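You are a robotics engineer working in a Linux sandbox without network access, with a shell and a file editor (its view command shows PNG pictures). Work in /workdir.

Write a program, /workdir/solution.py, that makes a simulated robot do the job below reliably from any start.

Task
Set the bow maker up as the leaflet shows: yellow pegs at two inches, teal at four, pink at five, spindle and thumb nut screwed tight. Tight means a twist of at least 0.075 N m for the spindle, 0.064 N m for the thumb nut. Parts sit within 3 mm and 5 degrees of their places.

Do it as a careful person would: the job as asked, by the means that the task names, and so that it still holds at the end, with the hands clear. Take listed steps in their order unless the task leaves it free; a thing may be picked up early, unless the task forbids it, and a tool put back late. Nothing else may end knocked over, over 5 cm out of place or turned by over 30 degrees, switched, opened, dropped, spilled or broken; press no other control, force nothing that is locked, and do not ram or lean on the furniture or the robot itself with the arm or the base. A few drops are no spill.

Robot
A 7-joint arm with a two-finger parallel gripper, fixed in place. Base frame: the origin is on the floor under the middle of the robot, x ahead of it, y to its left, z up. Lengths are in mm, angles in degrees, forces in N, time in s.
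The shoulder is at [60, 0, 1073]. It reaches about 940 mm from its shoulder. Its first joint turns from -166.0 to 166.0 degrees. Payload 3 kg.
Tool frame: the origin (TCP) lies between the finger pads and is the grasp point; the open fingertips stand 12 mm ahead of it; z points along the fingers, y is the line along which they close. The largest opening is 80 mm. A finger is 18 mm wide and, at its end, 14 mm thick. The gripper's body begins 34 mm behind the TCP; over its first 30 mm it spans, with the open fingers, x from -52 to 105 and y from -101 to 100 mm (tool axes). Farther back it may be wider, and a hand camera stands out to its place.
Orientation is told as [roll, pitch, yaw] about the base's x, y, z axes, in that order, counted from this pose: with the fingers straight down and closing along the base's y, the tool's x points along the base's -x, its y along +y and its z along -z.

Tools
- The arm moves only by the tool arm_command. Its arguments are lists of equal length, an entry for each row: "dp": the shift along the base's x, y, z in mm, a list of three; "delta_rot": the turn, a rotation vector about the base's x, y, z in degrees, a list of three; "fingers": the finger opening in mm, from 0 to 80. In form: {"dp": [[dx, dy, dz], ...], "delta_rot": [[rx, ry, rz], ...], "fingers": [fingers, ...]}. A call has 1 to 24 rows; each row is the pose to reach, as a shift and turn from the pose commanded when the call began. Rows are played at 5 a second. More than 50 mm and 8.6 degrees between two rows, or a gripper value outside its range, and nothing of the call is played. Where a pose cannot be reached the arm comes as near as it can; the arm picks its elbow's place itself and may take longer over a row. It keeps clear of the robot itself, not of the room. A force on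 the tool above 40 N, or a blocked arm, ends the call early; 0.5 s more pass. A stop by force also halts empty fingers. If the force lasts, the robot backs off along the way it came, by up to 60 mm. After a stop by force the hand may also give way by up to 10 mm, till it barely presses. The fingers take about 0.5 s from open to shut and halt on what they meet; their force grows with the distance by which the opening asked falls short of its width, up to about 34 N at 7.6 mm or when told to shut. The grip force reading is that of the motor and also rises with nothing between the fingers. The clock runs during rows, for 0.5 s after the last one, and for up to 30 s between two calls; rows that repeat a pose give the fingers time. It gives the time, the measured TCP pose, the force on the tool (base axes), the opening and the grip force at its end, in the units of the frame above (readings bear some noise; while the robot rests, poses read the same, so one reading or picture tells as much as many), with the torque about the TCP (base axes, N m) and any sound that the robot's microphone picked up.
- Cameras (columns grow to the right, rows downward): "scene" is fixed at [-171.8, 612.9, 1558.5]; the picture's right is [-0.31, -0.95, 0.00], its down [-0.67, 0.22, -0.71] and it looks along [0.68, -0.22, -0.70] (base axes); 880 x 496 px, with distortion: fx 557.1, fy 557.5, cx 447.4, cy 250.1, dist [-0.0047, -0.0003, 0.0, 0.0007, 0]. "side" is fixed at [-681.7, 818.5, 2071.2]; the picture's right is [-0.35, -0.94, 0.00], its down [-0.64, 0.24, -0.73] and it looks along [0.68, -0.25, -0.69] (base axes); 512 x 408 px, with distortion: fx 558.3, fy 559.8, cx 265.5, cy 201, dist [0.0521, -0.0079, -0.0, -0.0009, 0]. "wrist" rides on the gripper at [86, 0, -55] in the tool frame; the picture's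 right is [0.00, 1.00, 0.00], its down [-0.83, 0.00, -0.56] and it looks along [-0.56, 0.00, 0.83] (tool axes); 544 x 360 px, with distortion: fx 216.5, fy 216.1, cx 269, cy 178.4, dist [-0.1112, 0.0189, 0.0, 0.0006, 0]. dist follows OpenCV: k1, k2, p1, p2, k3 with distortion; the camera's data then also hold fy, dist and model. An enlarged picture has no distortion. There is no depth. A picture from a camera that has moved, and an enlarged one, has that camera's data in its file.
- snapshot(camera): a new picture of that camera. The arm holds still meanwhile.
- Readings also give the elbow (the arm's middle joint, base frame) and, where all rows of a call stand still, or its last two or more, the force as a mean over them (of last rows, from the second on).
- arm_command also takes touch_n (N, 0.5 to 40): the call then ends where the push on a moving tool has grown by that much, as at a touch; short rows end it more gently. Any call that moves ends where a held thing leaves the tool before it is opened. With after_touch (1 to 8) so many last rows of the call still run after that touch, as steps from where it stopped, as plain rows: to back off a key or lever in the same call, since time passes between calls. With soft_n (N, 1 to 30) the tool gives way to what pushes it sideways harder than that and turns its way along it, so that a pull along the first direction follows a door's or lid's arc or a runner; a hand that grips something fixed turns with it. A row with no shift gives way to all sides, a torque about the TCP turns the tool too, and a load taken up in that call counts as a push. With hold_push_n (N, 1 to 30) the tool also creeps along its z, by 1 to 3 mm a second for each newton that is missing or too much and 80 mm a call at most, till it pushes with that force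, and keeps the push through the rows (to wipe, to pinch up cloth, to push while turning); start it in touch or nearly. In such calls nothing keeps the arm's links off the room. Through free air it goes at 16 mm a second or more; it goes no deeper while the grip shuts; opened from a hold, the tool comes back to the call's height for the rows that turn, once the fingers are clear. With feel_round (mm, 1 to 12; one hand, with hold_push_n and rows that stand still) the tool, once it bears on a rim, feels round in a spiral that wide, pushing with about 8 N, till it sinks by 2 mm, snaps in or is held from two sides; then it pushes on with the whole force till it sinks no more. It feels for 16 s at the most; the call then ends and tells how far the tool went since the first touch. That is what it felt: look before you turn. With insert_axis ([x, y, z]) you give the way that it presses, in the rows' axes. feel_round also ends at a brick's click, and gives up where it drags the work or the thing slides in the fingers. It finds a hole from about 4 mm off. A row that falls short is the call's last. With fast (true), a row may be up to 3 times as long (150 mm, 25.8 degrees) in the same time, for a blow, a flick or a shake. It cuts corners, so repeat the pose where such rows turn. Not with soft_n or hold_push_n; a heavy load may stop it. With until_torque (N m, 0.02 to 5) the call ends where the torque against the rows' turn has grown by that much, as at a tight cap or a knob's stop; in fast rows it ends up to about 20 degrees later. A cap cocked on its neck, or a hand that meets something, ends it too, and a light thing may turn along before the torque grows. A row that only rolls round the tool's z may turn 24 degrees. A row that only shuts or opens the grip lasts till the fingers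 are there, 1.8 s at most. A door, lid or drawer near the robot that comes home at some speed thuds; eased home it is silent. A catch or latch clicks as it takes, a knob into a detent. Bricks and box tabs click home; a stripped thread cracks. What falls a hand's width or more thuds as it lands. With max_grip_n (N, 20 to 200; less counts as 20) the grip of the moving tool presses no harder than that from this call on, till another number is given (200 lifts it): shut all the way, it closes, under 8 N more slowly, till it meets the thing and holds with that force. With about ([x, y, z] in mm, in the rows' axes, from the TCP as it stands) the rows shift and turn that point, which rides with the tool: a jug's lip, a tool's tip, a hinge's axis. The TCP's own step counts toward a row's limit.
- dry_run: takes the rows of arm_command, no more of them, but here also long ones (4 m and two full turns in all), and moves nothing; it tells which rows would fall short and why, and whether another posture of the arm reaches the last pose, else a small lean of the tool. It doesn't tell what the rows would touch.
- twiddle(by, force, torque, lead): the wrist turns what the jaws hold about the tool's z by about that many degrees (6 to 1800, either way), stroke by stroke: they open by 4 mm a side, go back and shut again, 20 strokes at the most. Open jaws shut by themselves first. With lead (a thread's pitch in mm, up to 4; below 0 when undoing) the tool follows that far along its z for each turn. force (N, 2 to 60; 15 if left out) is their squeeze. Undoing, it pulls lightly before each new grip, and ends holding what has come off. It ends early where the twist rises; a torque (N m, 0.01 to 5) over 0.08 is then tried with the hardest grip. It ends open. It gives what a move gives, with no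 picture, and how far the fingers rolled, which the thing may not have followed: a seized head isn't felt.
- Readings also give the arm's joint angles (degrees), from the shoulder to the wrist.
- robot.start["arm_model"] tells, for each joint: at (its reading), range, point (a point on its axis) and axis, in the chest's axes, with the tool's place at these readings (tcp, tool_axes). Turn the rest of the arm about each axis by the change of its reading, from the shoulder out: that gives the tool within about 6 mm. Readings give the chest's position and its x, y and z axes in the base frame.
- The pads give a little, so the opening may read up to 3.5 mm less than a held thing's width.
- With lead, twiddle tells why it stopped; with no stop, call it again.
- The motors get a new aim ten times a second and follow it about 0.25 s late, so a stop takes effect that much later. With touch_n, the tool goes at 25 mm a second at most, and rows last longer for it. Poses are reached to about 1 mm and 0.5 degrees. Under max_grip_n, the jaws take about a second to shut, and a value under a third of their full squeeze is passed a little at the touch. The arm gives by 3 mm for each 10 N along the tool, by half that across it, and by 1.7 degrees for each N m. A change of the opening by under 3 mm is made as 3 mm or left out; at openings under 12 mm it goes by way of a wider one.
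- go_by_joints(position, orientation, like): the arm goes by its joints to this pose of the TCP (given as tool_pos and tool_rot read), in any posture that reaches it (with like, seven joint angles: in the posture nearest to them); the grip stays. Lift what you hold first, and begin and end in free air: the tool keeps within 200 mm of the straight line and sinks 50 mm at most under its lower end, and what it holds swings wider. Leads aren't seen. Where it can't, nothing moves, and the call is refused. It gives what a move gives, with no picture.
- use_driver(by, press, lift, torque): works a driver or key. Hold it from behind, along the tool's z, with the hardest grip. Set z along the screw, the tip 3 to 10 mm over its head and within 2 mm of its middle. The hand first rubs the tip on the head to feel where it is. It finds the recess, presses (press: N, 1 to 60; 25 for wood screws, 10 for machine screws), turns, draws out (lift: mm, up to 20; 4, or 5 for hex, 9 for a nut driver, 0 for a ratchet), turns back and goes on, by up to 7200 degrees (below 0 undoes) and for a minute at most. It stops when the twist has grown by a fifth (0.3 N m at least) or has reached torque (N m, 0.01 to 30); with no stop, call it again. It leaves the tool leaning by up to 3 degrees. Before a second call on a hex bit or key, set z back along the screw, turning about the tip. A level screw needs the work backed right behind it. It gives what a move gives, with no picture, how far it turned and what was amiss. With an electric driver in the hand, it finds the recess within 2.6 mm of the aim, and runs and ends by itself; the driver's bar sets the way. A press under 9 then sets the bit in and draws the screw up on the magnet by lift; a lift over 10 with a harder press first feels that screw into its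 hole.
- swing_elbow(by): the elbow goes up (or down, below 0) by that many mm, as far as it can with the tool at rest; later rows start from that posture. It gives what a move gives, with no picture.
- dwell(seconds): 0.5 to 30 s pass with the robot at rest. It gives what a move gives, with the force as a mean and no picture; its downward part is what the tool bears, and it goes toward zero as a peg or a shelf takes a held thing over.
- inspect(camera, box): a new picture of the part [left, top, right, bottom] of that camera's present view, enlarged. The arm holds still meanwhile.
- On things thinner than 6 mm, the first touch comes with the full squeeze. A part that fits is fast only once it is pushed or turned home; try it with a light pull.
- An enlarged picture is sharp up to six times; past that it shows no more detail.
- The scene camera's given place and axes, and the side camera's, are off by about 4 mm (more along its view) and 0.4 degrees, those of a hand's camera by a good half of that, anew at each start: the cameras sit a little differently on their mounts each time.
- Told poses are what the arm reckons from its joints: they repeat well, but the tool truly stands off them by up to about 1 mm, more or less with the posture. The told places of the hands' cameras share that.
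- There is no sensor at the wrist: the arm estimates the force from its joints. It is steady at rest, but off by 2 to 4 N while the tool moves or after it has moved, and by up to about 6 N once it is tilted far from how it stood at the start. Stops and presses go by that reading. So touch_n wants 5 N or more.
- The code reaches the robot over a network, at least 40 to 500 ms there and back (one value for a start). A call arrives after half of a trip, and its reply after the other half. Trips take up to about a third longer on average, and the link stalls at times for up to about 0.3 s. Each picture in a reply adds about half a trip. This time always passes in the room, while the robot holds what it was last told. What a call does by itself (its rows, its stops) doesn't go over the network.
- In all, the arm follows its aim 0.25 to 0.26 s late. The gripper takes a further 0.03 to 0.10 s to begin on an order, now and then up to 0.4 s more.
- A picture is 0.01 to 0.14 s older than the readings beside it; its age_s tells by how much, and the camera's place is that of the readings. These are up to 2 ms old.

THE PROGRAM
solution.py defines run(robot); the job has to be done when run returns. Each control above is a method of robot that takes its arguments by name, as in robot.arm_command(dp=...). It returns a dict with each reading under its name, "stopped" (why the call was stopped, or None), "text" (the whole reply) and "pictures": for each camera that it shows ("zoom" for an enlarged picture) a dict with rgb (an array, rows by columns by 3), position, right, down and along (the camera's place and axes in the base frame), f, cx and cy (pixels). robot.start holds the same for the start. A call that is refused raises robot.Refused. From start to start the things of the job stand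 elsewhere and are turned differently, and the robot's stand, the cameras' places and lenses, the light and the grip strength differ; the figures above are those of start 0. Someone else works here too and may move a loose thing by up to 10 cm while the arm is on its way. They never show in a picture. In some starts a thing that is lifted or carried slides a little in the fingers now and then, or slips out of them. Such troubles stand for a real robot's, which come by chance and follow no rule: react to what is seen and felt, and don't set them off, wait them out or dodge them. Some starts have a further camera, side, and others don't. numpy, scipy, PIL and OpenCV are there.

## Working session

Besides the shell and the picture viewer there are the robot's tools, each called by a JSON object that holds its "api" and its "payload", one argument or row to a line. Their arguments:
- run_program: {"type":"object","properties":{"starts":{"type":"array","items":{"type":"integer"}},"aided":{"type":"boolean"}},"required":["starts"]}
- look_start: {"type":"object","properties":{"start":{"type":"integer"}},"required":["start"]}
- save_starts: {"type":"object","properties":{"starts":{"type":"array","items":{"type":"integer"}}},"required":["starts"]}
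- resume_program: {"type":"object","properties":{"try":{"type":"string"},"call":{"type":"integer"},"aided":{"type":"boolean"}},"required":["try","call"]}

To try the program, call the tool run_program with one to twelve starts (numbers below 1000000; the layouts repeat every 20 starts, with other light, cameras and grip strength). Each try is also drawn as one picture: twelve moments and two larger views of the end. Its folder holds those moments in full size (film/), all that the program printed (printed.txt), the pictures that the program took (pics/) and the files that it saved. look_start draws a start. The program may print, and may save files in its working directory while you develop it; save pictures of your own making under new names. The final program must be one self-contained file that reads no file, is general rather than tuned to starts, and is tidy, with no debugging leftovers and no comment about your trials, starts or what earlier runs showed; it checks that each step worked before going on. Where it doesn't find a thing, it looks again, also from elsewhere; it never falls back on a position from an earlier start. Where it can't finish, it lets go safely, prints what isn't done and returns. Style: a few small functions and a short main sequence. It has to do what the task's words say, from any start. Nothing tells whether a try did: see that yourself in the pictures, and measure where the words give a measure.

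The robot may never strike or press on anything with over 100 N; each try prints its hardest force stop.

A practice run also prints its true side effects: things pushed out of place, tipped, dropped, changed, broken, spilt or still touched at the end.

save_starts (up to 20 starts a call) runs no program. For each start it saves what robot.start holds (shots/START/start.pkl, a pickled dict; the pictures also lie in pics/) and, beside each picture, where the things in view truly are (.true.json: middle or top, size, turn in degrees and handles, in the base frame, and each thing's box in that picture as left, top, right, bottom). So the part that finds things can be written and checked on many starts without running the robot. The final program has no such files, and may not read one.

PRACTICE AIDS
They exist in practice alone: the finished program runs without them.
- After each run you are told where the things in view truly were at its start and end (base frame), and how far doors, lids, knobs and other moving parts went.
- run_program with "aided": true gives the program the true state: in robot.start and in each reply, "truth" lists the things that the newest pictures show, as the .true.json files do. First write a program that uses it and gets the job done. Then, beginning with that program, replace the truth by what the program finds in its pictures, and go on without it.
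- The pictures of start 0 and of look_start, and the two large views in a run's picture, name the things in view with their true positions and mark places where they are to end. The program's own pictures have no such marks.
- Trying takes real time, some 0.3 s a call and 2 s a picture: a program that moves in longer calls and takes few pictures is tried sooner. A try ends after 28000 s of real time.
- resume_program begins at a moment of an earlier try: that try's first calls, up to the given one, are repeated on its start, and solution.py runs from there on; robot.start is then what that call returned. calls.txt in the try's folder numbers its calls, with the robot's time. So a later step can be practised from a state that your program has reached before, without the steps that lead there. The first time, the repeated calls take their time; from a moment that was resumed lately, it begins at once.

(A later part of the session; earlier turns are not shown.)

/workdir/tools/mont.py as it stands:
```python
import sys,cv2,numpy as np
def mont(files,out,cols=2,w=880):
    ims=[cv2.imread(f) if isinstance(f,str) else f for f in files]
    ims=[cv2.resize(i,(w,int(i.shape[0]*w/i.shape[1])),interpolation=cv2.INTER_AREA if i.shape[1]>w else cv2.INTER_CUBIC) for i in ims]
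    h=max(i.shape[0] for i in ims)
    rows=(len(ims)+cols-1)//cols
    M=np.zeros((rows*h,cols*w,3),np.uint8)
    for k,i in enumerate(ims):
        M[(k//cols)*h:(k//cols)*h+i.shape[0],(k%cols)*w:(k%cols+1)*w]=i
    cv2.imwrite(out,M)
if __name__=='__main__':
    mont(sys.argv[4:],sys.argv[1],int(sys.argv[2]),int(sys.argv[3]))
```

```bash
cd /workdir; cat src/30_view.py src/40_edges.py src/45_colour.py
```

```text
# ---------------------------------------------------------------- pictures

class View:
    """A picture with its camera's pose (axes: right, down, along)."""

    def __init__(self, picture, frame=None, hand=None):
        self.picture, self.hand = picture, hand
        self.rgb = np.asarray(picture["rgb"], np.float32)
        self.size = np.array(self.rgb.shape[1::-1])
        self.frame = self.told_frame() if frame is None else frame

    def told_frame(self):
        axes = np.array([self.picture[name] for name in ("right", "down", "along")]).T
        return pose(self.picture["position"], turn_of(axes))

    @property
    def eye(self):
        return self.frame[:3, 3]

    def project(self, points):
        lens = self.picture
        local = (np.asarray(points, float) - self.eye) @ self.frame[:3, :3]
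        flat = local[..., :2] / np.maximum(local[..., 2:], 1e-3)
        if "dist" in lens:
            k1, k2, p1, p2, k3 = lens["dist"]
            flat = np.clip(flat, -9, 9)
            r2 = np.minimum((flat ** 2).sum(-1, keepdims=True), 3.5)
            flat = (flat * (1 + r2 * (k1 + r2 * (k2 + r2 * k3)))
                    + 2 * flat.prod(-1, keepdims=True) * [p1, p2] + (r2 + 2 * flat ** 2) * [p2, p1])
        return flat * [lens["f"], lens.get("fy", lens["f"])] + [lens["cx"], lens["cy"]]

    def rays(self, pixels):
        lens = self.picture
        matrix = np.array([[lens["f"], 0, lens["cx"]], [0, lens.get("fy", lens["f"]), lens["cy"]], [0, 0, 1]], float)
        flat = cv2.undistortPoints(pixels.reshape(-1, 1, 2), matrix, np.array(lens.get("dist", [0] * 5), float))
        return unit(np.insert(flat.reshape(pixels.shape), 2, 1, axis=-1)) @ self.frame[:3, :3].T

    def scale(self, points):
        """Pixels to the millimetre at these points."""
        return self.picture["f"] / np.maximum((points - self.eye) @ self.frame[:3, 2], 1)

    def contains(self, pixels, border=1):
        return ((pixels >= border) & (pixels <= self.size - 1 - border)).all(-1)

    def hidden(self, points, things):
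        rays = points - self.eye
        first = np.min([thing.entries(self.eye, rays).min(0) for thing in things], axis=0)
        return (1 - first) * length(rays) > 1.0

    def box_round(self, points):
        """The part of the picture to enlarge so that it shows these points."""
        pixels = np.clip(self.project(points).reshape(-1, 2), 0, self.size)
        low, high = pixels.min(0), pixels.max(0)
        half = self.size / 2 * np.clip(((high - low) / self.size).max(), 1 / 6, 1)
        middle = np.clip((low + high) / 2, half, self.size - half)
        return [int(round(edge)) for edge in (*(middle - half), *(middle + half))]


def sample(image, pixels):
    """The image's values at a two-dimensional array of pixel places."""
    pixels = np.clip(pixels, -9, 9000).astype(np.float32)
    return cv2.remap(image, pixels, None, cv2.INTER_LINEAR, borderMode=cv2.BORDER_REPLICATE)
# ---------------------------------------------------------------- fitting a shape to the edges in pictures

class Trace:
    """The visible outline of a thing in a view, and the edges of the picture that lie near each of its points."""

    def __init__(self, view, thing, others, reach):
        eye = apply(inverse(thing.frame), view.eye)
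        solids = [solid for solid in thing.solids if solid.colour]
        parts = [solid.edges(np.clip(solid.half.max() / 20, 1.2, 6), eye) for solid in solids]
        points = apply(thing.frame, np.vstack([part[0] for part in parts]))
        along = np.vstack([part[1] for part in parts]) @ thing.frame[:3, :3].T
        outward = np.vstack([(part[0] - solid.middle) / np.maximum(solid.half, 1)
                             for part, solid in zip(parts, solids)]) @ thing.frame[:3, :3].T
        seen = view.contains(view.project(points), 4) & ~view.hidden(points, [thing, view.hand, *others])
        self.points, along = points[seen], along[seen]
        self.across = unit(np.cross(along, self.points - view.eye))
        self.across *= np.where((self.across * outward[seen]).sum(-1, keepdims=True) < 0, -1, 1)
        self.offsets = self.strengths = np.zeros((0, 5))
        self.pixel = 1 / view.scale(self.points)
        if seen.any():
            self.find_edges(view, along, reach)

    def find_edges(self, view, along, reach):
        step = max(np.median(self.pixel) / 2, 0.07)
        offsets = step * np.arange(-int(reach / step) - 4, int(reach / step) + 5)
        lines = self.points[:, None] + offsets[:, None] * self.across[:, None]
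        colours = np.mean([sample(view.rgb, view.project(lines + shift * max(0.3, 1.5 * step) * along[:, None]))
                           for shift in range(-2, 3)], axis=0)
        change = length(gaussian_filter1d(colours, 2.0, axis=1, order=1, mode="nearest") @ CONTRAST.T)
        before, here, after = change[:, :-2], change[:, 1:-1], change[:, 2:]
        contrast = here / (colours[:, 1:-1].mean(-1) + 25) * ((here > before) & (here >= after))
        exact = offsets[1:-1] + step * (after - before) / np.maximum(2 * (2 * here - before - after), 1e-6)
        best = np.argsort(-contrast, axis=1)[:, :5]
        self.offsets = np.take_along_axis(exact, best, 1)
        self.strengths = 1 - np.exp(-(np.take_along_axis(contrast, best, 1) / 0.025) ** 2)

    def slopes(self, frame):
        """How far each point moves across its edge for a shift along, or a turn about, the axes of a frame."""
        moments = np.cross(self.points - frame[:3, 3], self.across)
        return np.hstack([self.across @ frame[:3, :3], np.radians(moments @ frame[:3, :3])])


CONTRAST = np.array([[0.33, 0.33, 0.33], [1.8, -1.8, 0], [0.6, 0.6, -1.2]])
OUTLINE_DOUBT = 0.12


def align(traces, slopes, doubt, blur):
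    """The change, of about the size of the doubt, that lays the outlines on the edges, and the share that then fits."""
    offsets, strengths, pixel = (np.concatenate([getattr(trace, name) for trace in traces])
                                 for name in ("offsets", "strengths", "pixel"))
    if len(offsets) < 12:
        return 0 * doubt, 0.0
    slopes = np.insert(np.vstack(slopes) * doubt, 0, OUTLINE_DOUBT, axis=1)

    def matches(change, width):
        return strengths * np.exp(-0.5 * ((offsets - (slopes @ change)[:, None]) / np.maximum(width, 0.6 * pixel)[:, None]) ** 2)

    trials = np.random.default_rng(0).normal(size=(400, len(doubt) + 1)) * np.linspace(0, 1.2, 400)[:, None] ** 0.5
    change = max(trials, key=lambda trial: matches(trial, blur).max(1).mean() - 0.003 * trial @ trial)
    for width in np.geomspace(1.5 * blur, blur / 2, 12):
        match = matches(change, width)
        weights, aims = match.max(1) / np.maximum(width, 0.6 * pixel) ** 2, offsets[np.arange(len(match)), match.argmax(1)]
        weighted = slopes.T * weights * 20 / len(match)
        change = np.linalg.solve(weighted @ slopes + np.eye(len(change)), weighted @ aims)
    return change[1:] * doubt, matches(change, blur).max(1).mean()


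def fit(thing, views, others, doubt, axes=None):
    """The thing's pose by the views, and how well it fits. The doubt is that of its pose, in the given axes."""
    doubt = np.array(doubt, float)
    for blur, share in ((max(doubt[:3].max() / 3, 0.5), 1.0), (0.4, 0.4)):
        pivot = placed(np.eye(4) if axes is None else axes, thing.place)
        traces = [Trace(view, thing, others, 7 * blur) for view in views]
        change, quality = align(traces, [trace.slopes(pivot) for trace in traces], share * doubt, blur)
        thing = thing.at(pivot @ pose(change[:3], change[3:]) @ inverse(pivot) @ thing.frame)
    return thing.frame, quality
# ---------------------------------------------------------------- finding a shape by its colours
# A tint is log(red / green), log(blue / green) and log(brightness), each less that of the table top.

TINTS = {"table": [((0.005, 0.005, 0), (0.055, 0.075, 0.9))],
         "print": [((0.12, 0.09, 0.1), (0.06, 0.08, 0.7)), ((0.22, -0.1, -0.3), (0.13, 0.25, 0.6))],
         "wood": [((0.27, -0.13, 0.05), (0.07, 0.09, 0.6))],
         "cork": [((0.29, -0.04, 0.1), (0.09, 0.08, 0.45))],
         "white": [((0.12, 0.1, 0.3), (0.07, 0.08, 0.6)), ((0.18, 0.02, 0.05), (0.06, 0.08, 0.5))],
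         "glare": [((0, 0.17, 0.55), (0.13, 0.1, 0.45))],
         "ribbon": [((0.7, 0.32, -0.4), (0.45, 0.22, 0.6))],
         "steel": [((0.12, 0.08, -0.1), (0.085, 0.1, 0.6))],
         "brown": [((0.37, -0.08, -0.55), (0.1, 0.13, 0.45)), ((0.27, 0.05, -0.1), (0.09, 0.08, 0.35))],
         "dowel": [((0.37, -0.2, -0.95), (0.14, 0.13, 0.45))],
         "brass": [((0.31, -0.6, -0.3), (0.16, 0.3, 0.8))],
         "yellow": [((0.33, -1.1, -0.3), (0.1, 0.55, 0.7))],
         "teal": [((-0.6, 0.11, -0.5), (0.47, 0.13, 0.6))],
         "pink": [((0.59, 0.3, 0), (0.14, 0.2, 0.5))]}


def tint_of(rgb):
    shade = np.log(rgb + 10)
    return np.stack([shade[..., 0] - shade[..., 1], shade[..., 2] - shade[..., 1], shade.mean(-1)], axis=-1)


def likeness(tints, colour):
    """How much tints look like a colour, from 0 to 1; not a number where there is no colour to go by."""
    if not colour:
        return np.full(tints.shape[:-1], np.nan)
    gaps = np.min([(((tints - mean) / span) ** 2).sum(-1) for name in colour.split() for mean, span in TINTS[name]], 0)
    return 1 / (1 + gaps ** 2)


class Evidence:
    """Where a view shows a colour that the things already known don't account for."""

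    def __init__(self, view, table_tint, known):
        self.view = view
        tints = tint_of(cv2.GaussianBlur(view.rgb, (0, 0), 0.8)) - table_tint
        self.likeness = functools.cache(functools.partial(likeness, tints))
        self.rays = view.rays(grid(*(np.arange(0.0, size) for size in view.size))[..., :2].copy())
        self.depth = np.full(tints.shape[:2], 1e4)
        self.expected = likeness(tints, "")
        for thing in (view.hand, *known):
            self.account_for(thing)

    def render(self, thing):
        """The box round the thing, and in it its depth and how much the picture looks like it."""
        corners = np.vstack([solid.middle + solid.half * CORNERS for solid in thing.body])
        pixels = np.clip(self.view.project(apply(thing.frame, corners)), 2, self.view.size).astype(int)
        (left, top), (right, bottom) = pixels.min(0) - 2, pixels.max(0) + 3
        box = np.s_[top:bottom, left:right]
        depths = thing.entries(self.view.eye, self.rays[box])
        looks = np.array([self.likeness(solid.colour)[box] for solid in thing.body])
        return box, depths.min(0), np.take_along_axis(looks, depths.argmin(0)[None], 0)[0]

    def account_for(self, thing):
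        box, depth, looks = self.render(thing)
        nearer = depth < self.depth[box]
        self.depth[box][nearer], self.expected[box][nearer] = depth[nearer], np.maximum(looks[nearer], 0.3)

    def gain(self, thing):
        """How many more pixels the thing accounts for than it contradicts, and how many it covers."""
        box, depth, looks = self.render(thing)
        support = (looks - self.expected[box])[depth < self.depth[box]]
        return np.array([np.nansum(support), np.isfinite(support).sum()])

    def support(self, points, colour):
        """The weighted support for each row of points being of that colour, and the weight."""
        pixels = self.view.project(points)
        column, row = np.moveaxis(np.clip(pixels + 0.5, 0, self.view.size - 1).astype(int), -1, 0)
        support = self.likeness(colour)[row, column] - self.expected[row, column]
        in_sight = self.view.contains(pixels) & (length(points - self.view.eye) < self.depth[row, column] + 2)
        weights = self.view.scale(points) * (in_sight & np.isfinite(support))
        return np.array([np.nansum(support * weights, -1), weights.sum(-1)])


def gain(thing, evidence):
    return sum(each.gain(thing) for each in evidence)


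def presence(thing, evidence):
    """How well the views bear out that the thing is there, from -1 to 1."""
    explained, covered = gain(thing, evidence)
    return explained / (covered + 20)


def likely_poses(thing, rest, floor, evidence):
    """A rough search for the thing, resting in this way on any point of the floor."""
    core, size = thing.body[0], max(solid.half.max() for solid in thing.body)
    probes = (floor + rest[:3, 3])[:, None] + 0.6 * core.half[:2].min() * circle(4)
    support, weight = sum(each.support(probes, core.colour) for each in evidence)
    seeds = floor[np.argsort(-support / (weight + 1))[:int(100 + size ** 2 / 3)]][::1 + int(size / 30) ** 2]
    turns = [0] if tilt_of(rest) < 1 and core.round else range(0, 360, 12)
    frames = np.array([pose(seed, turn * Z) @ rest for seed in seeds for turn in turns])
    if thing.faces_robot:
        frames = frames[(frames[:, :3, 1] * unit(frames[:, :3, 3] * [1, 1, 0])).sum(-1) > 0.3]
    areas = np.array([solid.half.prod() ** (2 / 3) for solid in thing.body])
    support, weight = sum(each.support(solid.filling(count) @ frames[:, :3, :3].transpose(0, 2, 1)
                                       + frames[:, None, :3, 3], solid.colour) for each in evidence
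                          for solid, count in zip(thing.body, 1 + (50 * areas / areas.sum()).astype(int)))
    frames = frames[np.argsort(-support / (weight + 8))]
    while len(frames):
        yield frames[0]
        frames = frames[length((frames - frames[0])[:, :3] @ [0, 20, 0, 1]) > 20]


def search(thing, floor, evidence):
    """For each way that the thing can rest, the pose in which it accounts for most of what the views show."""
    thing = replace(thing, solids=[solid for solid in (*thing.body, *thing.load) if solid.colour])
    for rest in thing.rests:
        rough = itertools.islice(likely_poses(thing, rest, floor, evidence), 3)
        found = [climb(thing.at(frame), evidence) for frame in rough]
        if found:
            yield max(found, key=lambda each: gain(each, evidence)[0] * abs(presence(each, evidence))).frame


def climb(thing, evidence):
    size = max(solid.half.max() for solid in thing.body)
    stride, best = 2 + size / 10, gain(thing, evidence)[0]
    while stride > 0.9:
        before = best
        for x, y, turn in stride * np.vstack([np.eye(3), -np.eye(3)]):
            moved = thing.at(placed(spin(np.degrees(turn / size) * Z) @ thing.frame, thing.place + [x, y, 0]))
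            explained = gain(moved, evidence)[0]
            if explained > best + 0.1:
                thing, best = moved, explained
        if best == before:
            stride /= 2
    return thing
```

```bash
cd /workdir; cat src/50_arm.py src/55_cell.py src/60_survey.py
```

```text
# ---------------------------------------------------------------- the arm

SHOULDER = np.array([60.0, 0.0, 1073.0])
MID_ROLL = 45.0     # the tool's yaw, counted from its bearing, with the last joint in the middle of its range


def bearing(tool):
    return heading(tool[:3, 3] - 207 * tool[:3, 2] - SHOULDER)


def lean_and_roll(tool):
    """The turn that tilts the tool from upright, and about how far its last joint is from the middle."""
    lean = turn_between(-Z, tool[:3, 2])
    return lean, wrap(heading(-(spin(-lean) @ tool)[:3, 0]) - bearing(tool) - MID_ROLL)


def upright(place, roll=0.0):
    return pose(place, (heading(place - SHOULDER) + MID_ROLL + roll) * Z) @ DOWN


def stretch(tool):
    """The distance from the shoulder to the wrist."""
    flange, along = tool[:3, 3] - 207 * tool[:3, 2] - SHOULDER, tool[:3, 2]
    return length(flange - 88 * unit(flange - (flange @ along) * along))


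def between(start, end, step=40.0, turn=7.5):
    """Poses on the straight way from one to another, turning the way that the last joint allows."""
    (lean, roll), (end_lean, end_roll) = lean_and_roll(start), lean_and_roll(end)
    yaw = end_roll - roll + wrap(bearing(end) - bearing(start))
    yaw = wrap(yaw) if abs(yaw) > 335 else yaw
    shift = end[:3, 3] - start[:3, 3]
    count = 1 + int(max(length(shift) / step, (abs(yaw) + length(end_lean - lean)) / turn))
    return [placed(spin(lean + share * (end_lean - lean)) @ spin(share * yaw * Z) @ spin(-lean) @ start,
                   start[:3, 3] + share * shift) for share in np.arange(1, count + 1) / count]


class Arm:
    def __init__(self, robot):
        self.robot, self.opening = robot, OPEN
        self.held = self.grip = None    # the part in the fingers, and the tool's pose in that part's axes
        self.note(robot.start)

    def note(self, reply):
        turn = Rotation.from_euler("xyz", reply["tool_rot"], degrees=True).as_rotvec(degrees=True)
        self.tool, self.width = pose(reply["tool_pos"], turn) @ DOWN, reply["gripper_width"]
        if self.held:
            self.held.frame = self.tool @ inverse(self.grip)
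            if self.width < 2:
                lost, self.held = self.held, None
                lost.frame = None
                raise Failure(f"the {lost.name} slipped out of the fingers")
        return reply["stopped"]

    def rows(self, path):
        return dict(dp=[(tool[:3, 3] - self.tool[:3, 3]).tolist() for tool in path],
                    delta_rot=[turn_of(tool @ inverse(self.tool)).tolist() for tool in path],
                    fingers=[float(self.opening)] * len(path))

    def follow(self, path, **options):
        """Go through these poses, and tell why that stopped early, if it did."""
        for first in range(0, len(path), 22):
            stopped = self.note(self.robot.arm_command(**self.rows(path[first:first + 22]), **options))
            if stopped:
                return stopped

    def move(self, goal, step=40.0):
        stopped = self.follow(between(self.tool, goal, step) + [goal])
        if stopped:
            raise Failure(f"the arm stopped: {stopped}")

    def feel(self, goal, force=8.0, step=4.0):
        """Go slowly, and tell whether something was in the way."""
        return bool(self.follow(between(self.tool, goal, step), touch_n=force))

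    def can_follow(self, stops):
        path = [tool for leg in zip([self.tool, *stops], stops) for tool in between(*leg, step=500, turn=90)]
        return not self.robot.dry_run(**self.rows(path[:24])).get("would fall short")

    def open(self, opening):
        self.held, self.opening = None, min(opening, OPEN)
        self.follow([self.tool] * 2)

    def shut(self, force=200.0):
        self.opening = 0.0
        self.follow([self.tool] * 3, max_grip_n=force)
# ---------------------------------------------------------------- what is known of the workplace

class Cell:
    def __init__(self, robot):
        self.robot, self.arm = robot, Arm(robot)
        self.mount, self.lens, self.table_tint = CAMERA, None, None
        self.board, self.table, self.walls = Thing("board", BOARD), Thing("table", []), Thing("walls", [], margin=10)
        self.parts = parts_in_order()
        self.loose = {thing.name: thing for thing in surroundings() + sorted(
            self.parts, key=lambda part: (not part.homes, -sum(solid.half.prod() for solid in part.body)))}

    def things(self, *but):
        """All things whose places are known."""
        return [thing for thing in (self.board, self.table, self.walls, *self.loose.values())
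                if thing.frame is not None and thing not in but]

    def seat(self, part):
        return self.board.frame @ pose(part.seat)

    def view(self, points=None):
        """A picture by the hand's camera, enlarged round these points if any are given."""
        camera, fingers = self.arm.tool @ self.mount, hand(self.arm.tool, self.arm.width)
        if points is None or self.lens is None:
            picture = self.lens = self.robot.snapshot(camera="wrist")["pictures"]["wrist"]
        if points is not None:
            box = View(self.lens, camera).box_round(points)
            picture = self.robot.inspect(camera="wrist", box=box)["pictures"]["zoom"]
        return View(picture, camera, fingers)

    def close_up(self, thing, border=10.0):
        return self.view(thing.outline()[::3, None] + border * CORNERS)


# ---------------------------------------------------------------- keeping clear of things

class Room:
    """The obstacles, ready for asking how far something stays from them."""

    def __init__(self, things):
        self.things = things
        self.broad = [thing for thing in things if thing.body[0].half[:2].max() > 15]
        outlines = [thing.outline() for thing in things]
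        self.points = np.vstack(outlines)
        self.margins = np.repeat([thing.margin for thing in things], [len(outline) for outline in outlines])

    def clearance(self, mover):
        outline = mover.outline()
        near = ((self.points > outline.min(0) - 30) & (self.points < outline.max(0) + 30)).all(-1)
        return min((mover.distance(self.points[near]) - self.margins[near]).min(initial=20),
                   *(thing.distance(outline).min() - thing.margin for thing in self.broad))

    def hides(self, eye, point):
        return any(thing.entries(eye, point - eye).min() < 0.97 for thing in self.things)


def travel(cell, goal):
    """Take the hand, with what it holds, to a pose by the lowest way that is clear."""
    arm, room = cell.arm, Room(cell.things(cell.arm.held))

    def clearance(tool):
        load = [arm.held.at(tool @ inverse(arm.grip))] if arm.held else []
        return min(map(room.clearance, [hand(tool, arm.width if arm.held else arm.opening), *load]))

    def least(stops):
        return min(clearance(tool) + max(0, 10 - 0.2 * min(length(tool - end).sum() for end in (arm.tool, goal)))
                   for leg in zip([arm.tool, *stops], stops) for tool in between(*leg, step=15, turn=8))

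    best = -np.inf, None
    for stops in routes(cell, arm.tool, goal):
        best = max(best, (least(stops), stops), key=lambda each: each[0])
        if best[0] > 8:
            break
    if best[0] < min(0, clearance(arm.tool)):
        raise Failure("there is no clear way for the hand")
    for stop in best[1]:
        if stop is goal or min(length(stop - end).sum() for end in (arm.tool, goal)) > 0.01:
            arm.move(stop)


def routes(cell, start, goal):
    ends = apply(inverse(cell.board.frame), [start[:3, 3], goal[:3, 3]])
    front = apply(cell.board.frame, [np.clip(ends[:, 0].mean(), -200, 100), -70, 0])
    for lift in (0, 15, 35, 60, 90, 130, 180, 260):
        height = max(start[2, 3], goal[2, 3]) + lift
        up, over = (raised(tool, height - tool[2, 3]) for tool in (start, goal))
        yield up, over, goal
        if lift >= 60:
            yield up, *(placed(tool, [*front[:2], height]) for tool in (start, goal)), over, goal
# ---------------------------------------------------------------- finding the board

TABLE_HEIGHTS = (740, 700, 780, 820, 660, 860, 900)


def spot_board(view, height):
    """How well the board's pattern of dark marks shows at this height, and in which pose."""
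    step = 3.0
    plane = grid(np.arange(-900, 1100, step), np.arange(-1000, 1000, step), height)
    pixels = view.project(plane)
    shade = np.log(sample(view.rgb[..., 0], pixels) + 8)
    spots = np.minimum(cv2.morphologyEx(shade, cv2.MORPH_BLACKHAT, np.ones((7, 7))), 0.6) * view.contains(pixels)
    marks = np.array([*PEG_HOLES, *np.add(PEG_HOLES, (0, -35)), *DOWEL_HOLES, *np.add(SLOT, [(0, -6), (0, 6)]), INSERT])
    patch, best = grid(*[np.arange(-86, 87) * step] * 2), (0, None)
    for yaw in range(0, 360, 3):
        local = apply(spin(-yaw * Z), patch)
        inside = BOARD[0].distance(local) <= 0
        marked = np.zeros(inside.shape)
        marked[inside] = length(local[inside][:, None, :2] - marks).min(-1) < 6.5
        kernel = marked / marked.sum() - 1.5 * inside / inside.sum()
        _, score, _, (column, row) = cv2.minMaxLoc(cv2.filter2D(spots, -1, kernel))
        if score > best[0]:
            best = score, pose(plane[row, column], yaw * Z)
    return best


def overviews(cell):
    """Pictures of the room: by the fixed cameras, then by the hand's camera from several sides."""
    for camera in ("scene", "side"):
        with contextlib.suppress(cell.robot.Refused):
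            yield View(cell.robot.snapshot(camera=camera)["pictures"][camera])
    for angle in (60, 20, -20, -60):
        cell.arm.move(upright(SHOULDER + apply(spin(angle * Z), [420, 0, 30]), -MID_ROLL))
        yield cell.view()


def over_board(cell, x, y, z):
    """The upright pose, within reach, nearest to this place in the board's axes."""
    offset = apply(cell.board.frame, [x, y, z]) - SHOULDER
    offset[:2] = unit(offset[:2]) * np.clip(length(offset[:2]), 340, 740)
    return placed(cell.board.frame @ spin(90 * Z) @ DOWN, SHOULDER + offset)


def find_board(cell):
    for view in overviews(cell):
        for height in TABLE_HEIGHTS:
            score, cell.board.frame = spot_board(view, height + BOARD_HEIGHT)
            if score > 0.19:
                cell.arm.move(over_board(cell, -50, -60, 240))
                near = cell.view()
                for doubt in ([12, 12, 6, 0, 0, 1.5], [4, 4, 4, 0, 0, 1]):
                    cell.board.frame, quality = fit(cell.board, [near], [], doubt)
                if quality > 0.5:
                    return
    raise Failure("the board was not found")


def calibrate(cell):
    """Work out the board's pose, and how the camera sits on the hand, from several views of the board."""
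    views = []
    for x, yaw, pitch, roll in ((20, 0, 0, -20), (0, -75, 0, 0), (-30, 0, -25, 0), (-60, 75, 0, 0),
                                (-90, 0, 0, 20), (-170, 0, 0, 0)):
        aim = cell.board.frame @ pose((x, -25, 0))
        cell.arm.move(aim @ spin((90 + yaw) * Z) @ DOWN @ spin(pitch * Y + roll * X) @ pose(-160 * Z))
        views.append(cell.view(apply(aim, 100 * circle(12))))
    doubt = np.array([3, 3, 3, 0, 0, 0.5, 3, 3, 4, 0.4, 0.4, 0.4])
    for blur, share in ((1.5, 1), (0.7, 0.5), (0.4, 0.5), (0.4, 0.5)):
        for view in views:
            view.frame = view.hand.frame @ cell.mount
        traces = [Trace(view, cell.board, [], 7 * blur) for view in views]
        slopes = [np.hstack([trace.slopes(cell.board.frame), -trace.slopes(view.frame)])
                  for trace, view in zip(traces, views)]
        change, quality = align(traces, slopes, share * doubt, blur)
        cell.board.frame = cell.board.frame @ pose(change[:3], change[3:6])
        cell.mount = cell.mount @ pose(change[6:9], change[9:])
    if quality < 0.45:
        raise Failure("the views of the board don't agree")


# ---------------------------------------------------------------- finding the loose things

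LOOKOUTS = ([(-340, -100, 240), (-120, -120, 240), (90, -120, 240), (290, -100, 240)],
            [(300, 10, 190), (100, 30, 190), (-110, 30, 190), (-330, 10, 190)],
            [(-400, -220, 260), (-150, -240, 260), (100, -240, 260), (350, -220, 260)])


def measure_table(cell, views):
    """Take the table's colour from beside the board, and its extent from where that colour shows."""
    local = grid(np.arange(-800, 800, 4.0), np.arange(-500, 500, 4.0), -BOARD_HEIGHT)
    points, beside = apply(cell.board.frame, local), abs(BOARD[0].distance(local) - 45) < 30
    tints = np.array([tint_of(sample(view.rgb, view.project(points))) for view in views])
    seen = np.array([view.contains(view.project(points)) & ~view.hidden(points, [view.hand]) for view in views])
    cell.table_tint = np.median(tints[seen & beside], axis=0)
    top = (seen & (likeness(tints - cell.table_tint, "table") > 0.6)).any(0)
    _, labels = cv2.connectedComponents(cv2.medianBlur(top.astype(np.uint8), 7))
    top = local[labels == 1 + np.bincount(labels[beside], minlength=2)[1:].argmax()]
    (left, front, _), (right, back, _) = top.min(0), top.max(0)
    cell.table.solids = [slab((left, right), (front, back), (-80, -BOARD_HEIGHT), "table")]
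    cell.walls.solids = [slab(xs, ys, (-80, 800)) for xs, ys in (
        ((left, right), (back, back + 300)), ((left - 300, left), (front, back)), ((right, right + 300), (front, back)))]
    cell.table.frame = cell.walls.frame = cell.board.frame


def floor_for(cell, thing):
    """Points on all the tops that the thing can have come to rest on."""
    bases = [cell.table]
    if isinstance(thing, Part):
        bases += [base for base in cell.things() if base.body[0].colour == "wood"]
    tops = [(base.frame, base.body[0].middle - base.body[0].half, base.body[0].middle + base.body[0].half)
            for base in bases]
    return np.vstack([apply(frame, grid(np.arange(low[0], high[0], 5), np.arange(low[1], high[1], 5), high[2]))
                      .reshape(-1, 3) for frame, low, high in tops])


def settle(cell, thing, guesses, evidence):
    """Put the thing at the best of these guesses, if the views bear one out."""
    views, best, thing.frame = [each.view for each in evidence], 0, None
    for guess in guesses:
        if presence(thing.at(guess), evidence) > 0:
            frame, quality = fit(thing.at(guess), views, cell.things(thing), [2, 2, 0, 0, 0, 2])
            support = presence(thing.at(frame), evidence)
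            if support > 0.04 and quality > 0.3 and (support + 0.2) * quality > best:
                best, thing.frame = (support + 0.2) * quality, frame
    if best:
        for each in evidence:
            each.account_for(thing)
    return bool(best)


def take_stock(cell, views):
    """Check each loose thing against the views, and search for those that aren't where they were."""
    loose = [thing for thing in cell.loose.values() if not thing.fixed]
    evidence = [Evidence(view, cell.table_tint, cell.things(*loose)) for view in views]
    for thing in loose:
        if thing.frame is not None:
            settle(cell, thing, [thing.frame], evidence)
    for thing in loose:
        homes = [cell.loose[name].frame @ home for name, home in thing.homes if cell.loose[name].frame is not None]
        if thing.frame is None and not settle(cell, thing, homes, evidence):
            settle(cell, thing, search(thing, floor_for(cell, thing), evidence), evidence)


def survey(cell):
    """Look over the table, from more and more places, till every loose thing is found."""
    views = []
    for lookouts in LOOKOUTS:
        for lookout in lookouts:
            travel(cell, over_board(cell, *lookout))
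            if cell.arm.opening < OPEN:
                cell.arm.open(OPEN)
            views.append(cell.view())
        measure_table(cell, views)
        take_stock(cell, views)
        if all(thing.frame is not None for thing in cell.loose.values()):
            break


def anything_moved(cell):
    """Whether a picture from here contradicts the known place of a loose thing."""
    loose = [thing for thing in cell.things() if thing.name in cell.loose and not thing.fixed]
    evidence = Evidence(cell.view(), cell.table_tint, cell.things(*loose))
    for thing in sorted(loose, key=lambda each: -each.outline()[:, 2].max()):
        explained, covered = evidence.gain(thing)
        if explained < -0.25 * covered - 40:
            return True
        evidence.account_for(thing)
    return False
```

```bash
cd /workdir; cat src/70_plan.py; cat exp/ds.py; cat exp/t9.py; cat tools/lg.py
```

```text
# ---------------------------------------------------------------- choosing how to take a part and where to put it

STANDOFF = 55.0     # from where the hand looks at a part before it takes it


@dataclass
class Plan:
    cost: float
    grip: np.ndarray        # the tool's pose in the part's axes
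    width: float
    opening: float
    source: np.ndarray = None
    target: np.ndarray = None


def is_lying(frame):
    return tilt_of(frame) > 45


def grip_at(hold, pitch, aside=0.0):
    """Fingers across the part's axis, pitched from pointing along it and drawn aside from it."""
    return pose((np.sign(pitch) * aside, 0, hold), pitch * Y) @ DOWN


def grips(part, straight):
    """The ways to hold the part; with straight, only those along its axis."""
    holds = [(0.6 * rank, hold, part.width) for rank, hold in enumerate(part.holds)]
    if straight or not is_lying(part.frame):
        ways = [(cost + abs(pitch) / 10, grip_at(hold, pitch), width) for cost, hold, width in holds
                for pitch in ((0,) if straight else (0, 15, -15, 30, -30, 45, -45))]
    else:
        collar = part.name == "spindle"
        ways = [(cost + 0.3 * aside, grip_at(hold, side * pitch, aside), width)
                for cost, hold, width in holds + [(2, 0, 28 if collar else part.width)]
                for pitch in (48, 58, 90, 115, 135) for side in (1, -1) for aside in (1, 6.5, 9, 11, 13.5)]
        ways += [(7 + abs(shift) / 4, pose((-19.4, shift, 0), 90 * Y) @ spin(side * Z), 12)
                 for side in (90, -90) for shift in (0, -5, 5) if collar]
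    return [Plan(cost + extra, grip, width, width + play) for cost, grip, width in ways for extra, play in ((0, 10), (3, 6))]


def alike_poses(part, frame):
    """The poses in which the part is the same as in this one."""
    turns = range(0, 360, 15 if part.body[0].round else 180)
    flips = (0, 180) if is_lying(frame) and len(part.body) != 4 and part.body[0].round else (0,)
    return [frame @ spin(flip * X) @ spin(turn * Z) for flip in flips for turn in turns]


def stances(cell, room, part, plan, frames):
    """Those poses of the part in which the hand has room to hold it so, each with a cost."""
    result = []
    for extra, frame in frames:
        tool = frame @ plan.grip
        lean, roll = lean_and_roll(tool)
        if length(lean) > 62 or abs(roll) > 150 - length(lean) / 2 or stretch(tool) > 704:
            continue
        hands = [hand(tool @ pose(-back * Z), plan.opening) for back in (0, 25, STANDOFF)]
        if min(cell.table.distance(hands[0].outline()).min(), hands[0].distance(part.at(frame).outline()).min()) < 1.2:
            continue
        clearance = room.clearance(hands[0])
        if clearance > 1.2 and min(map(room.clearance, hands[1:])) > 1.2:
            blind = room.hides((hands[1].frame @ cell.mount)[:3, 3], apply(frame, plan.grip[2, 3] / 2 * Z))
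            result.append((extra + length(lean) / 20 + 0.7 * max(0, 7 - clearance) + 2 * blind
                           + max(0, stretch(tool) - 680) / 10 + abs(roll + MID_ROLL) / 200, roll, frame))
    return result


def plan_move(cell, part, targets, straight=False):
    """The best way to bring the part to one of these poses, the earlier ones first, or None."""
    room, plans = Room(cell.things(part, cell.table)), []
    sources = [(0, frame) for frame in alike_poses(part, part.frame)]
    targets = [(0.3 * rank, frame) for rank, target in enumerate(targets) for frame in alike_poses(part, target)]
    for plan in sorted(grips(part, straight), key=lambda each: each.cost):
        if len(plans) > 8 and plans[8].cost < plan.cost:
            break
        starts = stances(cell, room, part, plan, sources)
        ends = stances(cell, room, part, plan, targets) if starts else []
        plans += [replace(plan, cost=plan.cost + start[0] + end[0] + abs(start[1] - end[1]) / 200,
                          source=start[2], target=end[2]) for start in starts for end in ends]
        plans.sort(key=lambda each: each.cost)
    for plan in plans[:4] + plans[4::1 + len(plans) // 20]:
        take, leave = plan.source @ plan.grip, plan.target @ plan.grip
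        if cell.arm.can_follow([take @ pose(-STANDOFF * Z), take, raised(take, 80), raised(leave, 60), leave]):
            return plan


def free_spots(cell, part):
    """Clear places on the table, the nearest first, each with its x pointing at the robot."""
    spots = apply(cell.board.frame, grid(np.arange(-420, 420, 20), np.arange(-200, -90, 15), -BOARD_HEIGHT)).reshape(-1, 3)
    room = np.min([thing.distance(spots + 5 * Z) for thing in cell.things(part, cell.table)], axis=0)
    overhang = cell.table.distance(spots[:, None] + 70 * circle(8)).max(1)
    chosen = []
    for spot in spots[np.argsort(length(spots - part.place) / 15 + np.maximum(85 - room, 0) + 2 * overhang)]:
        if all(length(spot - other) > 50 for other in chosen):
            chosen.append(spot)
    return [pose(spot, heading(SHOULDER - spot) * Z) for spot in chosen[:5]]


def stands(cell, part):
    """Free places where the part can be stood upright for a moment."""
    if part.name == "spindle":
        frames = [cell.board.frame @ pose((*at, part.seat[2])) for at in PEG_HOLES[::3]]
    elif part.seat[:2] == INSERT:
        frames = [spot @ part.rests[0] for spot in free_spots(cell, part)]
    else:
        frames = [cell.loose[name].frame @ home for name, home in part.homes if cell.loose[name].frame is not None]
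    others = [other for other in cell.things(part) if isinstance(other, Part)]
    return [frame for frame in frames if all(other.distance(part.at(frame).outline()).min() > 8 for other in others)]


def beds(cell, part):
    """Free places where the part can be laid down so that a leaning hand can take it."""
    room, found = Room(cell.things(part, cell.table)), []
    leaning = [Plan(0, grip_at(part.holds[0], pitch, 13.5), part.width, part.width + 20) for pitch in (48, -48)]
    for (rank, spot), turn in itertools.product(enumerate(free_spots(cell, part)), (0, 45, -45, 80, -80)):
        bed = spot @ spin(turn * Z) @ part.rests[-1]
        bed = pose((bed[:3, 3] - part.at(bed).outline().mean(0)) * [1, 1, 0]) @ bed
        costs = [stance[0] for plan in leaning
                 for stance in stances(cell, room, part, plan, [(0, bed), (0, bed @ spin(180 * Z))])]
        if costs and room.clearance(part.at(bed)) > 15:
            found.append((min(costs) + 0.3 * rank, bed))
    return [bed for _, bed in sorted(found, key=lambda each: each[0])[:6]]


def choose_move(cell, part):
    """The next move of the part, and whether it ends at the part's seat."""
    drops = (0, 3, 30) if part.seat[:2] == INSERT and not part.pitch else (0,)
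    plan = plan_move(cell, part, [raised(cell.seat(part), drop) for drop in drops], straight=part.pitch > 0)
    if plan:
        return plan, True
    for stopovers in (stands, beds) if is_lying(part.frame) else (stands,):
        plan = plan_move(cell, part, stopovers(cell, part))
        if plan:
            return plan, False
    raise Failure(f"there is no room to take the {part.name}")
import sys; sys.path[:0]=['/workdir','/workdir/tools','/workdir/exp']
import glob,pickle,time
for f in sorted(glob.glob('/workdir/src/*.py')): exec(compile(open(f).read(),f,'exec'))
from lg import dirs
from mont import mont
np.set_printoptions(precision=2,suppress=True,linewidth=170)
NOM=np.eye(4); NOM[:3,:3]=np.array([[0,1,0],[-.827,0,-.5622],[-.5622,0,.827]]).T; NOM=pose([85.6,0,-54.7],turn_of(NOM))
def tool(p):
    T=np.eye(4); T[:3,:3]=p['R']; T[:3,3]=p['p']; return T
def logs(n): 
    for d in dirs(n): yield int(d.split('start')[1]),pickle.load(open(d+'/log.pkl','rb'))
def draw(v,things,others=(),k=1,col=(0,255,255),im=None):
    if im is None: im=cv2.resize(v.rgb[...,::-1].astype(np.uint8),None,fx=k,fy=k,interpolation=cv2.INTER_CUBIC)
    for t in things:
        tr=Trace(v,t,[o for o in list(others)+list(things) if o is not t],1)
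        for u in v.project(tr.points): cv2.circle(im,tuple(int(round(a)) for a in ((u+.5)*k-.5)*8),4,col,-1,cv2.LINE_AA,3)
    return im
def label(im,t): cv2.putText(im,t,(4,18),0,.6,(255,255,0),2); return im
def truth_things(L):
    seen={}
    for p in L:
        for t in p.get('truth') or []: seen[t['name'],tuple(t['centre'])]=t
    out=[]; T={t['name']:t for t in seen.values()}
    for t in seen.values():
        n=t['name']; F=pose(t['centre'],t['yaw']*Z)
        if n=='spindle': F=F@spin(t['tilt']*Y)@pose([0,0,-29.5])
        if n=='peg block': F=F@pose([0,0,8])
        if n=='leaflet': F=F@pose([0,-57,-148],-14*X)
        sol={'spindle':SPINDLE,'peg block':PEG_BLOCK,'leaflet':LEAFLET,'cork washer':WASHER,'dotted ribbon reel':REEL,'wooden disc':DISC,'thumb nut':NUT,'ribbon guide':GUIDE,'tall dowel':DOWEL,'loop peg':[rod(12,(-31,31),'peg')]}.get(n)
        if sol: out.append(Thing(n,sol,F))
    w=np.array(T['cork washer']['centre']); g=np.array(T['ribbon guide']['centre']); d=unit((g-w)*[1,1,0])
    out.append(Thing('spindle block',SPINDLE_BLOCK,pose([*(w+44*d)[:2],756],(heading(d)-90)*Z)))
    return out
def world(s):
    SOL={'spindle':SPINDLE,'peg block':PEG_BLOCK,'leaflet':LEAFLET,'cork washer':WASHER,'dotted ribbon reel':REEL,'wooden disc':DISC,'thumb nut':NUT,'ribbon guide':GUIDE,'tall dowel':DOWEL,'spindle block':SPINDLE_BLOCK,'board':BOARD}
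    return [Thing(n,SOL.get(n) or [rod(11.8,(-31,31),c)],F) for n,c,F in pickle.load(open('/workdir/exp/worlds.pkl','rb'))[s]]
_K={t.name:t.solids for t in surroundings()+parts_in_order()}
SPINDLE,PEG_BLOCK,LEAFLET,WASHER,REEL,DISC,NUT,GUIDE,DOWEL,SPINDLE_BLOCK=[_K[n] for n in('spindle','peg block','leaflet','cork washer','reel','wooden disc','thumb nut','ribbon guide','far dowel','spindle block')]
from ds import *
C=pickle.load(open('exp/cal2.pkl','rb'))
class Fake:
    def __init__(s,L): s.start=dict(tool_pos=L[0]['p'],tool_rot=[0,0,0],gripper_width=80,stopped=None)
    def dry_run(s,**k): return {}
def mv(self,goal,step=0): self.tool=goal; self.n+=1; self.zmax=max(self.zmax,goal[2,3])
Arm.move=mv
for s,L in logs(sys.argv[1]):
    t0=time.time(); c=Cell(Fake(L)); c.board.frame,c.mount=C[s]
    V=[View(p,tool(p)@c.mount,hand(tool(p),80)) for p in L if p['tag']=='survey']; c.arm.tool=V[-1].hand.frame
    measure_table(c,V); take_stock(c,V); print(s,'missing',[n for n,t in c.loose.items() if t.frame is None],[p.name for p in c.parts if p.frame is not None and is_lying(p.frame)],round(time.time()-t0)); out=[]; t0=time.time()
    for p in c.parts:
        for k in range(4):
            try:
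                plan,fin=choose_move(c,p); a,b=plan.source@plan.grip,plan.target@plan.grip; arm=c.arm; arm.n=arm.zmax=0
                arm.opening=plan.width+10; travel(c,a@pose(-55*Z)); p.frame=plan.source; arm.held,arm.grip,arm.width=p,plan.grip,plan.width; arm.tool=raised(a,30); arm.zmax=0
                travel(c,raised(b,(80+14-p.seat[2]+p.body[0].half[2]) if p.seat[:2]==INSERT and p.name!='spindle' else 32)); arm.held=None; arm.tool=b@pose(-55*Z)
            except Failure as e: out.append('FAIL '+str(e)); c.arm.held=None; p.frame=c.seat(p); break
            f=lambda T:'%d/%d'%(length(lean_and_roll(T)[0]),lean_and_roll(T)[1])
            if p.name=='spindle' and not fin or plan.cost>float(sys.argv[2]): out.append('%s c%.1f g%.0f,%.0f %s>%s z%d'%(''.join(w[0] for w in p.name.split()),plan.cost,plan.grip[0,3],plan.grip[2,3],f(a),f(b),arm.zmax))
            p.frame=c.seat(p) if fin else plan.target
            if fin: break
    print('   ',' | '.join(out),round(time.time()-t0))
import sys,pickle,glob,cv2,re
sys.path.insert(0,'/workdir/tools')
from mont import mont
def dirs(n):
    n=str(n)
    if n=='last': n=sorted(glob.glob('/workdir/runs/*'))[-1].split('/')[-1][:3]
    if ':' in n:
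        a,b=n.split(':'); return ['/workdir/runs/%03d_start%s'%(int(a),s) for s in b.split(',')]
    return sorted(glob.glob('/workdir/runs/%03d_*'%int(n)),key=lambda d:int(d.split('start')[1]))
def load(n): return pickle.load(open(dirs(n)[0]+'/log.pkl','rb'))
if __name__=='__main__':
    ims=[]
    for d in dirs(sys.argv[1]):
      for i,p in enumerate(pickle.load(open(d+'/log.pkl','rb'))):
        if 'rgb' in p and re.search(sys.argv[2],p['tag']+'#%d#'%i):
            im=p['rgb'][:,:,::-1].copy(); cv2.putText(im,'%s/%d %s'%(d.split('start')[1],i,p['tag']),(4,16),0,.55,(255,255,0),2); ims.append(im)
    mont(ims,sys.argv[3],int(sys.argv[4]),int(sys.argv[5]))
```

```bash
cd /workdir; cat exp/base.py; ls exp dev runs | head -120; cat runs/011_start0/printed.txt | tail -30; cat runs/008_start0/calls.txt | head -30
```

```text
import numpy as np, cv2, pickle
from scipy.spatial.transform import Rotation as Rot
R0=np.diag([-1.,1,-1])
def rotv(v): return Rot.from_rotvec(np.array(v,float),degrees=True).as_matrix()
def down(yaw): return rotv([0,0,yaw])@R0
class A:
    def __init__(s,robot):
        s.r=robot; s.take(robot.start); s.f=min(80,s.last['gripper_width']); s.log=[]
        s.w=dict(f=216.5,fy=216.1,cx=269,cy=178.4,dist=[-0.1112,0.0189,0,0.0006,0])
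    def take(s,r):
        if 'tool_pos' in r:
            s.last=r; s.p=np.array(r['tool_pos'],float); s.R=Rot.from_euler('xyz',r['tool_rot'],degrees=True).as_matrix()@R0
        return r
    def show(s,tag=''):
        r=s.last; print(tag,r['clock'],r['tool_pos'],r['tool_rot'],'F',r['force'],'T',r['ft_torque'],'w',r['gripper_width'],r['gripper_force'],(r['stopped'] or '')[:70],r.get('sound',''))
    def move(s,p=None,R=None,f=None,step=40,rstep=8,hold=0,**k):
        p=s.p if p is None else np.array(p,float); R=s.R if R is None else R
        if f is not None: s.f=f
        while True:
            d=p-s.p; w=Rot.from_matrix(R@s.R.T).as_rotvec(degrees=True)
            n=max(1,int(np.ceil(max(np.linalg.norm(d)/step,np.linalg.norm(w)/rstep))))
            ts=([(i+1)/n for i in range(n)]+[1]*hold)[:24]
            r=s.take(s.r.arm_command(dp=[(d*t).tolist() for t in ts],delta_rot=[(w*t).tolist() for t in ts],fingers=[s.f]*len(ts),**k))
            if n<=24 or r['stopped']: return r
    def grip(s,f,n=1,**k):
        s.f=f; return s.take(s.r.arm_command(dp=[[0,0,0]]*n,delta_rot=[[0,0,0]]*n,fingers=[f]*n,**k))
    def wcam(s):
        return dict(s.w,position=s.p+s.R@[86,0,-55],right=s.R@[0,1,0],down=s.R@[-.827,0,-.562],along=s.R@[-.562,0,.827])
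    def zoom(s,P,rad,cam='wrist',tag=''):
        c=s.wcam() if cam=='wrist' else s.r.start['pictures'][cam]
        M=np.array([c['right'],c['down'],c['along']]); q=M@(np.array(P)-c['position'])
        u=cv2.projectPoints(q[None],np.zeros(3),np.zeros(3),np.array([[c['f'],0,c['cx']],[0,c['fy'],c['cy']],[0,0,1.]]),np.array(c['dist'],float))[0].ravel()
        W,H=(544,360) if cam=='wrist' else c['rgb'].shape[1::-1]
        h=min(H/2,max(H/12,rad*c['f']/q[2])); w=h*W/H
        x=np.clip(u[0],w,W-w); y=np.clip(u[1],h,H-h)
        r=s.r.inspect(camera=cam,box=[int(x-w),int(y-h),int(x+w),int(y+h)])
        return s.keep(r['pictures']['zoom'],tag,cam,r)
    def snap(s,cam='wrist',tag=''):
        r=s.r.snapshot(camera=cam); return s.keep(r['pictures'][cam],tag,cam,r)
    def keep(s,pic,tag,cam,r):
        pic=dict(pic,tag=tag,cam=cam,p=s.p,R=s.R,q=s.last['joint angles'],truth=r.get('truth'),width=s.last['gripper_width']); s.log.append(pic); return pic
    def dump(s): pickle.dump(s.log,open('log.pkl','wb'))
dev:
collect.py

exp:
ba.py
base.py
board.npy
boards.pkl
cal.pkl
cal1.py
cal2.pkl
cal2.py
cols.pkl
ds.py
e1.py
e2.py
e3.py
e4.py
e5.py
e6.py
fb.py
m0.py
t1.py
t10.py
t2.py
t3.py
t4.py
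t5.py
t6.py
t7.py
t8.py
t9.py
vis0.py
worlds.pkl

runs:
002_start0
003_start0
004_start0
005_start0
006_start0
007_start0
008_start0
009_start0
010_start0
011_start0
012_start1
012_start10
012_start12
012_start14
012_start15
012_start16
012_start18
012_start2
012_start3
012_start5
012_start6
012_start8
free [-0.04, -0.04, -0.18, -0.11, -0.08, -0.09, -0.14, -0.07]
40 100.1 0.08 25.5 [-86.0] ["joints allow a turn about the tool's z of"] | 40 59.8 -0.06 25.5 [-126.0] ["joints allow a turn about the tool's z of"] | 8 51.9 -0.07 25.5 [-134.0] ["joints allow a turn about the tool's z of"] | 4 48.1 0.19 25.5 [-138.0] ["joints allow a turn about the tool's z of"] | 4 43.9 0.05 25.5 [-142.0] ["joints allow a turn about the tool's z of"] | 4 40.1 0.02 25.5 [-146.0] ["joints allow a turn about the tool's z of"] | 4 36.4 0.22 25.5 [-147.0] ["joints allow a turn about the tool's z of"] | 4 32.4 0.03 25.5 [-147.0] ["joints allow a turn about the tool's z of"] | 4 28.2 0.07 25.5 [-147.0] ["joints allow a turn about the tool's z of"] | 4 24.0 -0.02 25.1 [-147.0] ["joints allow a turn about the tool's z of"] | 4 20.1 -0.14 24.7 [-147.0] ["joints allow a turn about the tool's z of"] | 10 10.7 0.1 25.1 [-147.0] ["joints allow a turn about the tool's z of"] | 10 0.3 0.07 25.5 [-147.0] ["joints allow a turn about the tool's z of"] | 
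0.15 9.1 -0.18 True [-147.0] | 0.2 12.7 0.09 False [-147.0] | 0.25 12.2 -0.03 False [-147.0] | 0.3 12.5 0.17 False [-147.0] | 0.4 11.7 0.14 False [-147.0] | 0.6 12.2 0.19 False [-147.0] | 0.15 0.0 the twist at the wrist rose to the torque asked for [-147.0]
0.2 1.0 the twist at the wrist rose to the torque asked for [-147.0]
0.25 60.0 None [-147.0]
-3 47.9 -0.28 [-146.0] | -3 50.7 -0.29 [-144.0] | -10 60.9 -0.14 [-133.0] | -10 70.9 -0.26 [-123.0] | 40 31.2 -0.15 [-147.0] | 1 3.3 s arm_command
2 7.2 s arm_command
3 10.2 s arm_command
4 10.4 s inspect
5 12.4 s arm_command
6 13.8 s arm_command
7 14.9 s arm_command
8 15.2 s inspect
9 15.5 s inspect
10 17.2 s arm_command
11 18.9 s arm_command
12 23.3 s arm_command
13 24.6 s arm_command
14 24.8 s inspect
15 25.2 s inspect
16 27.9 s arm_command
17 28.1 s inspect
18 29.4 s arm_command
19 30.7 s arm_command
20 34.0 s arm_command
21 36.9 s arm_command
22 37.2 s inspect
23 38.9 s arm_command
24 39.1 s inspect
25 41.0 s arm_command
26 41.2 s inspect
27 41.6 s snapshot
28 46.9 s arm_command
29 48.0 s arm_command
30 49.2 s arm_command
```

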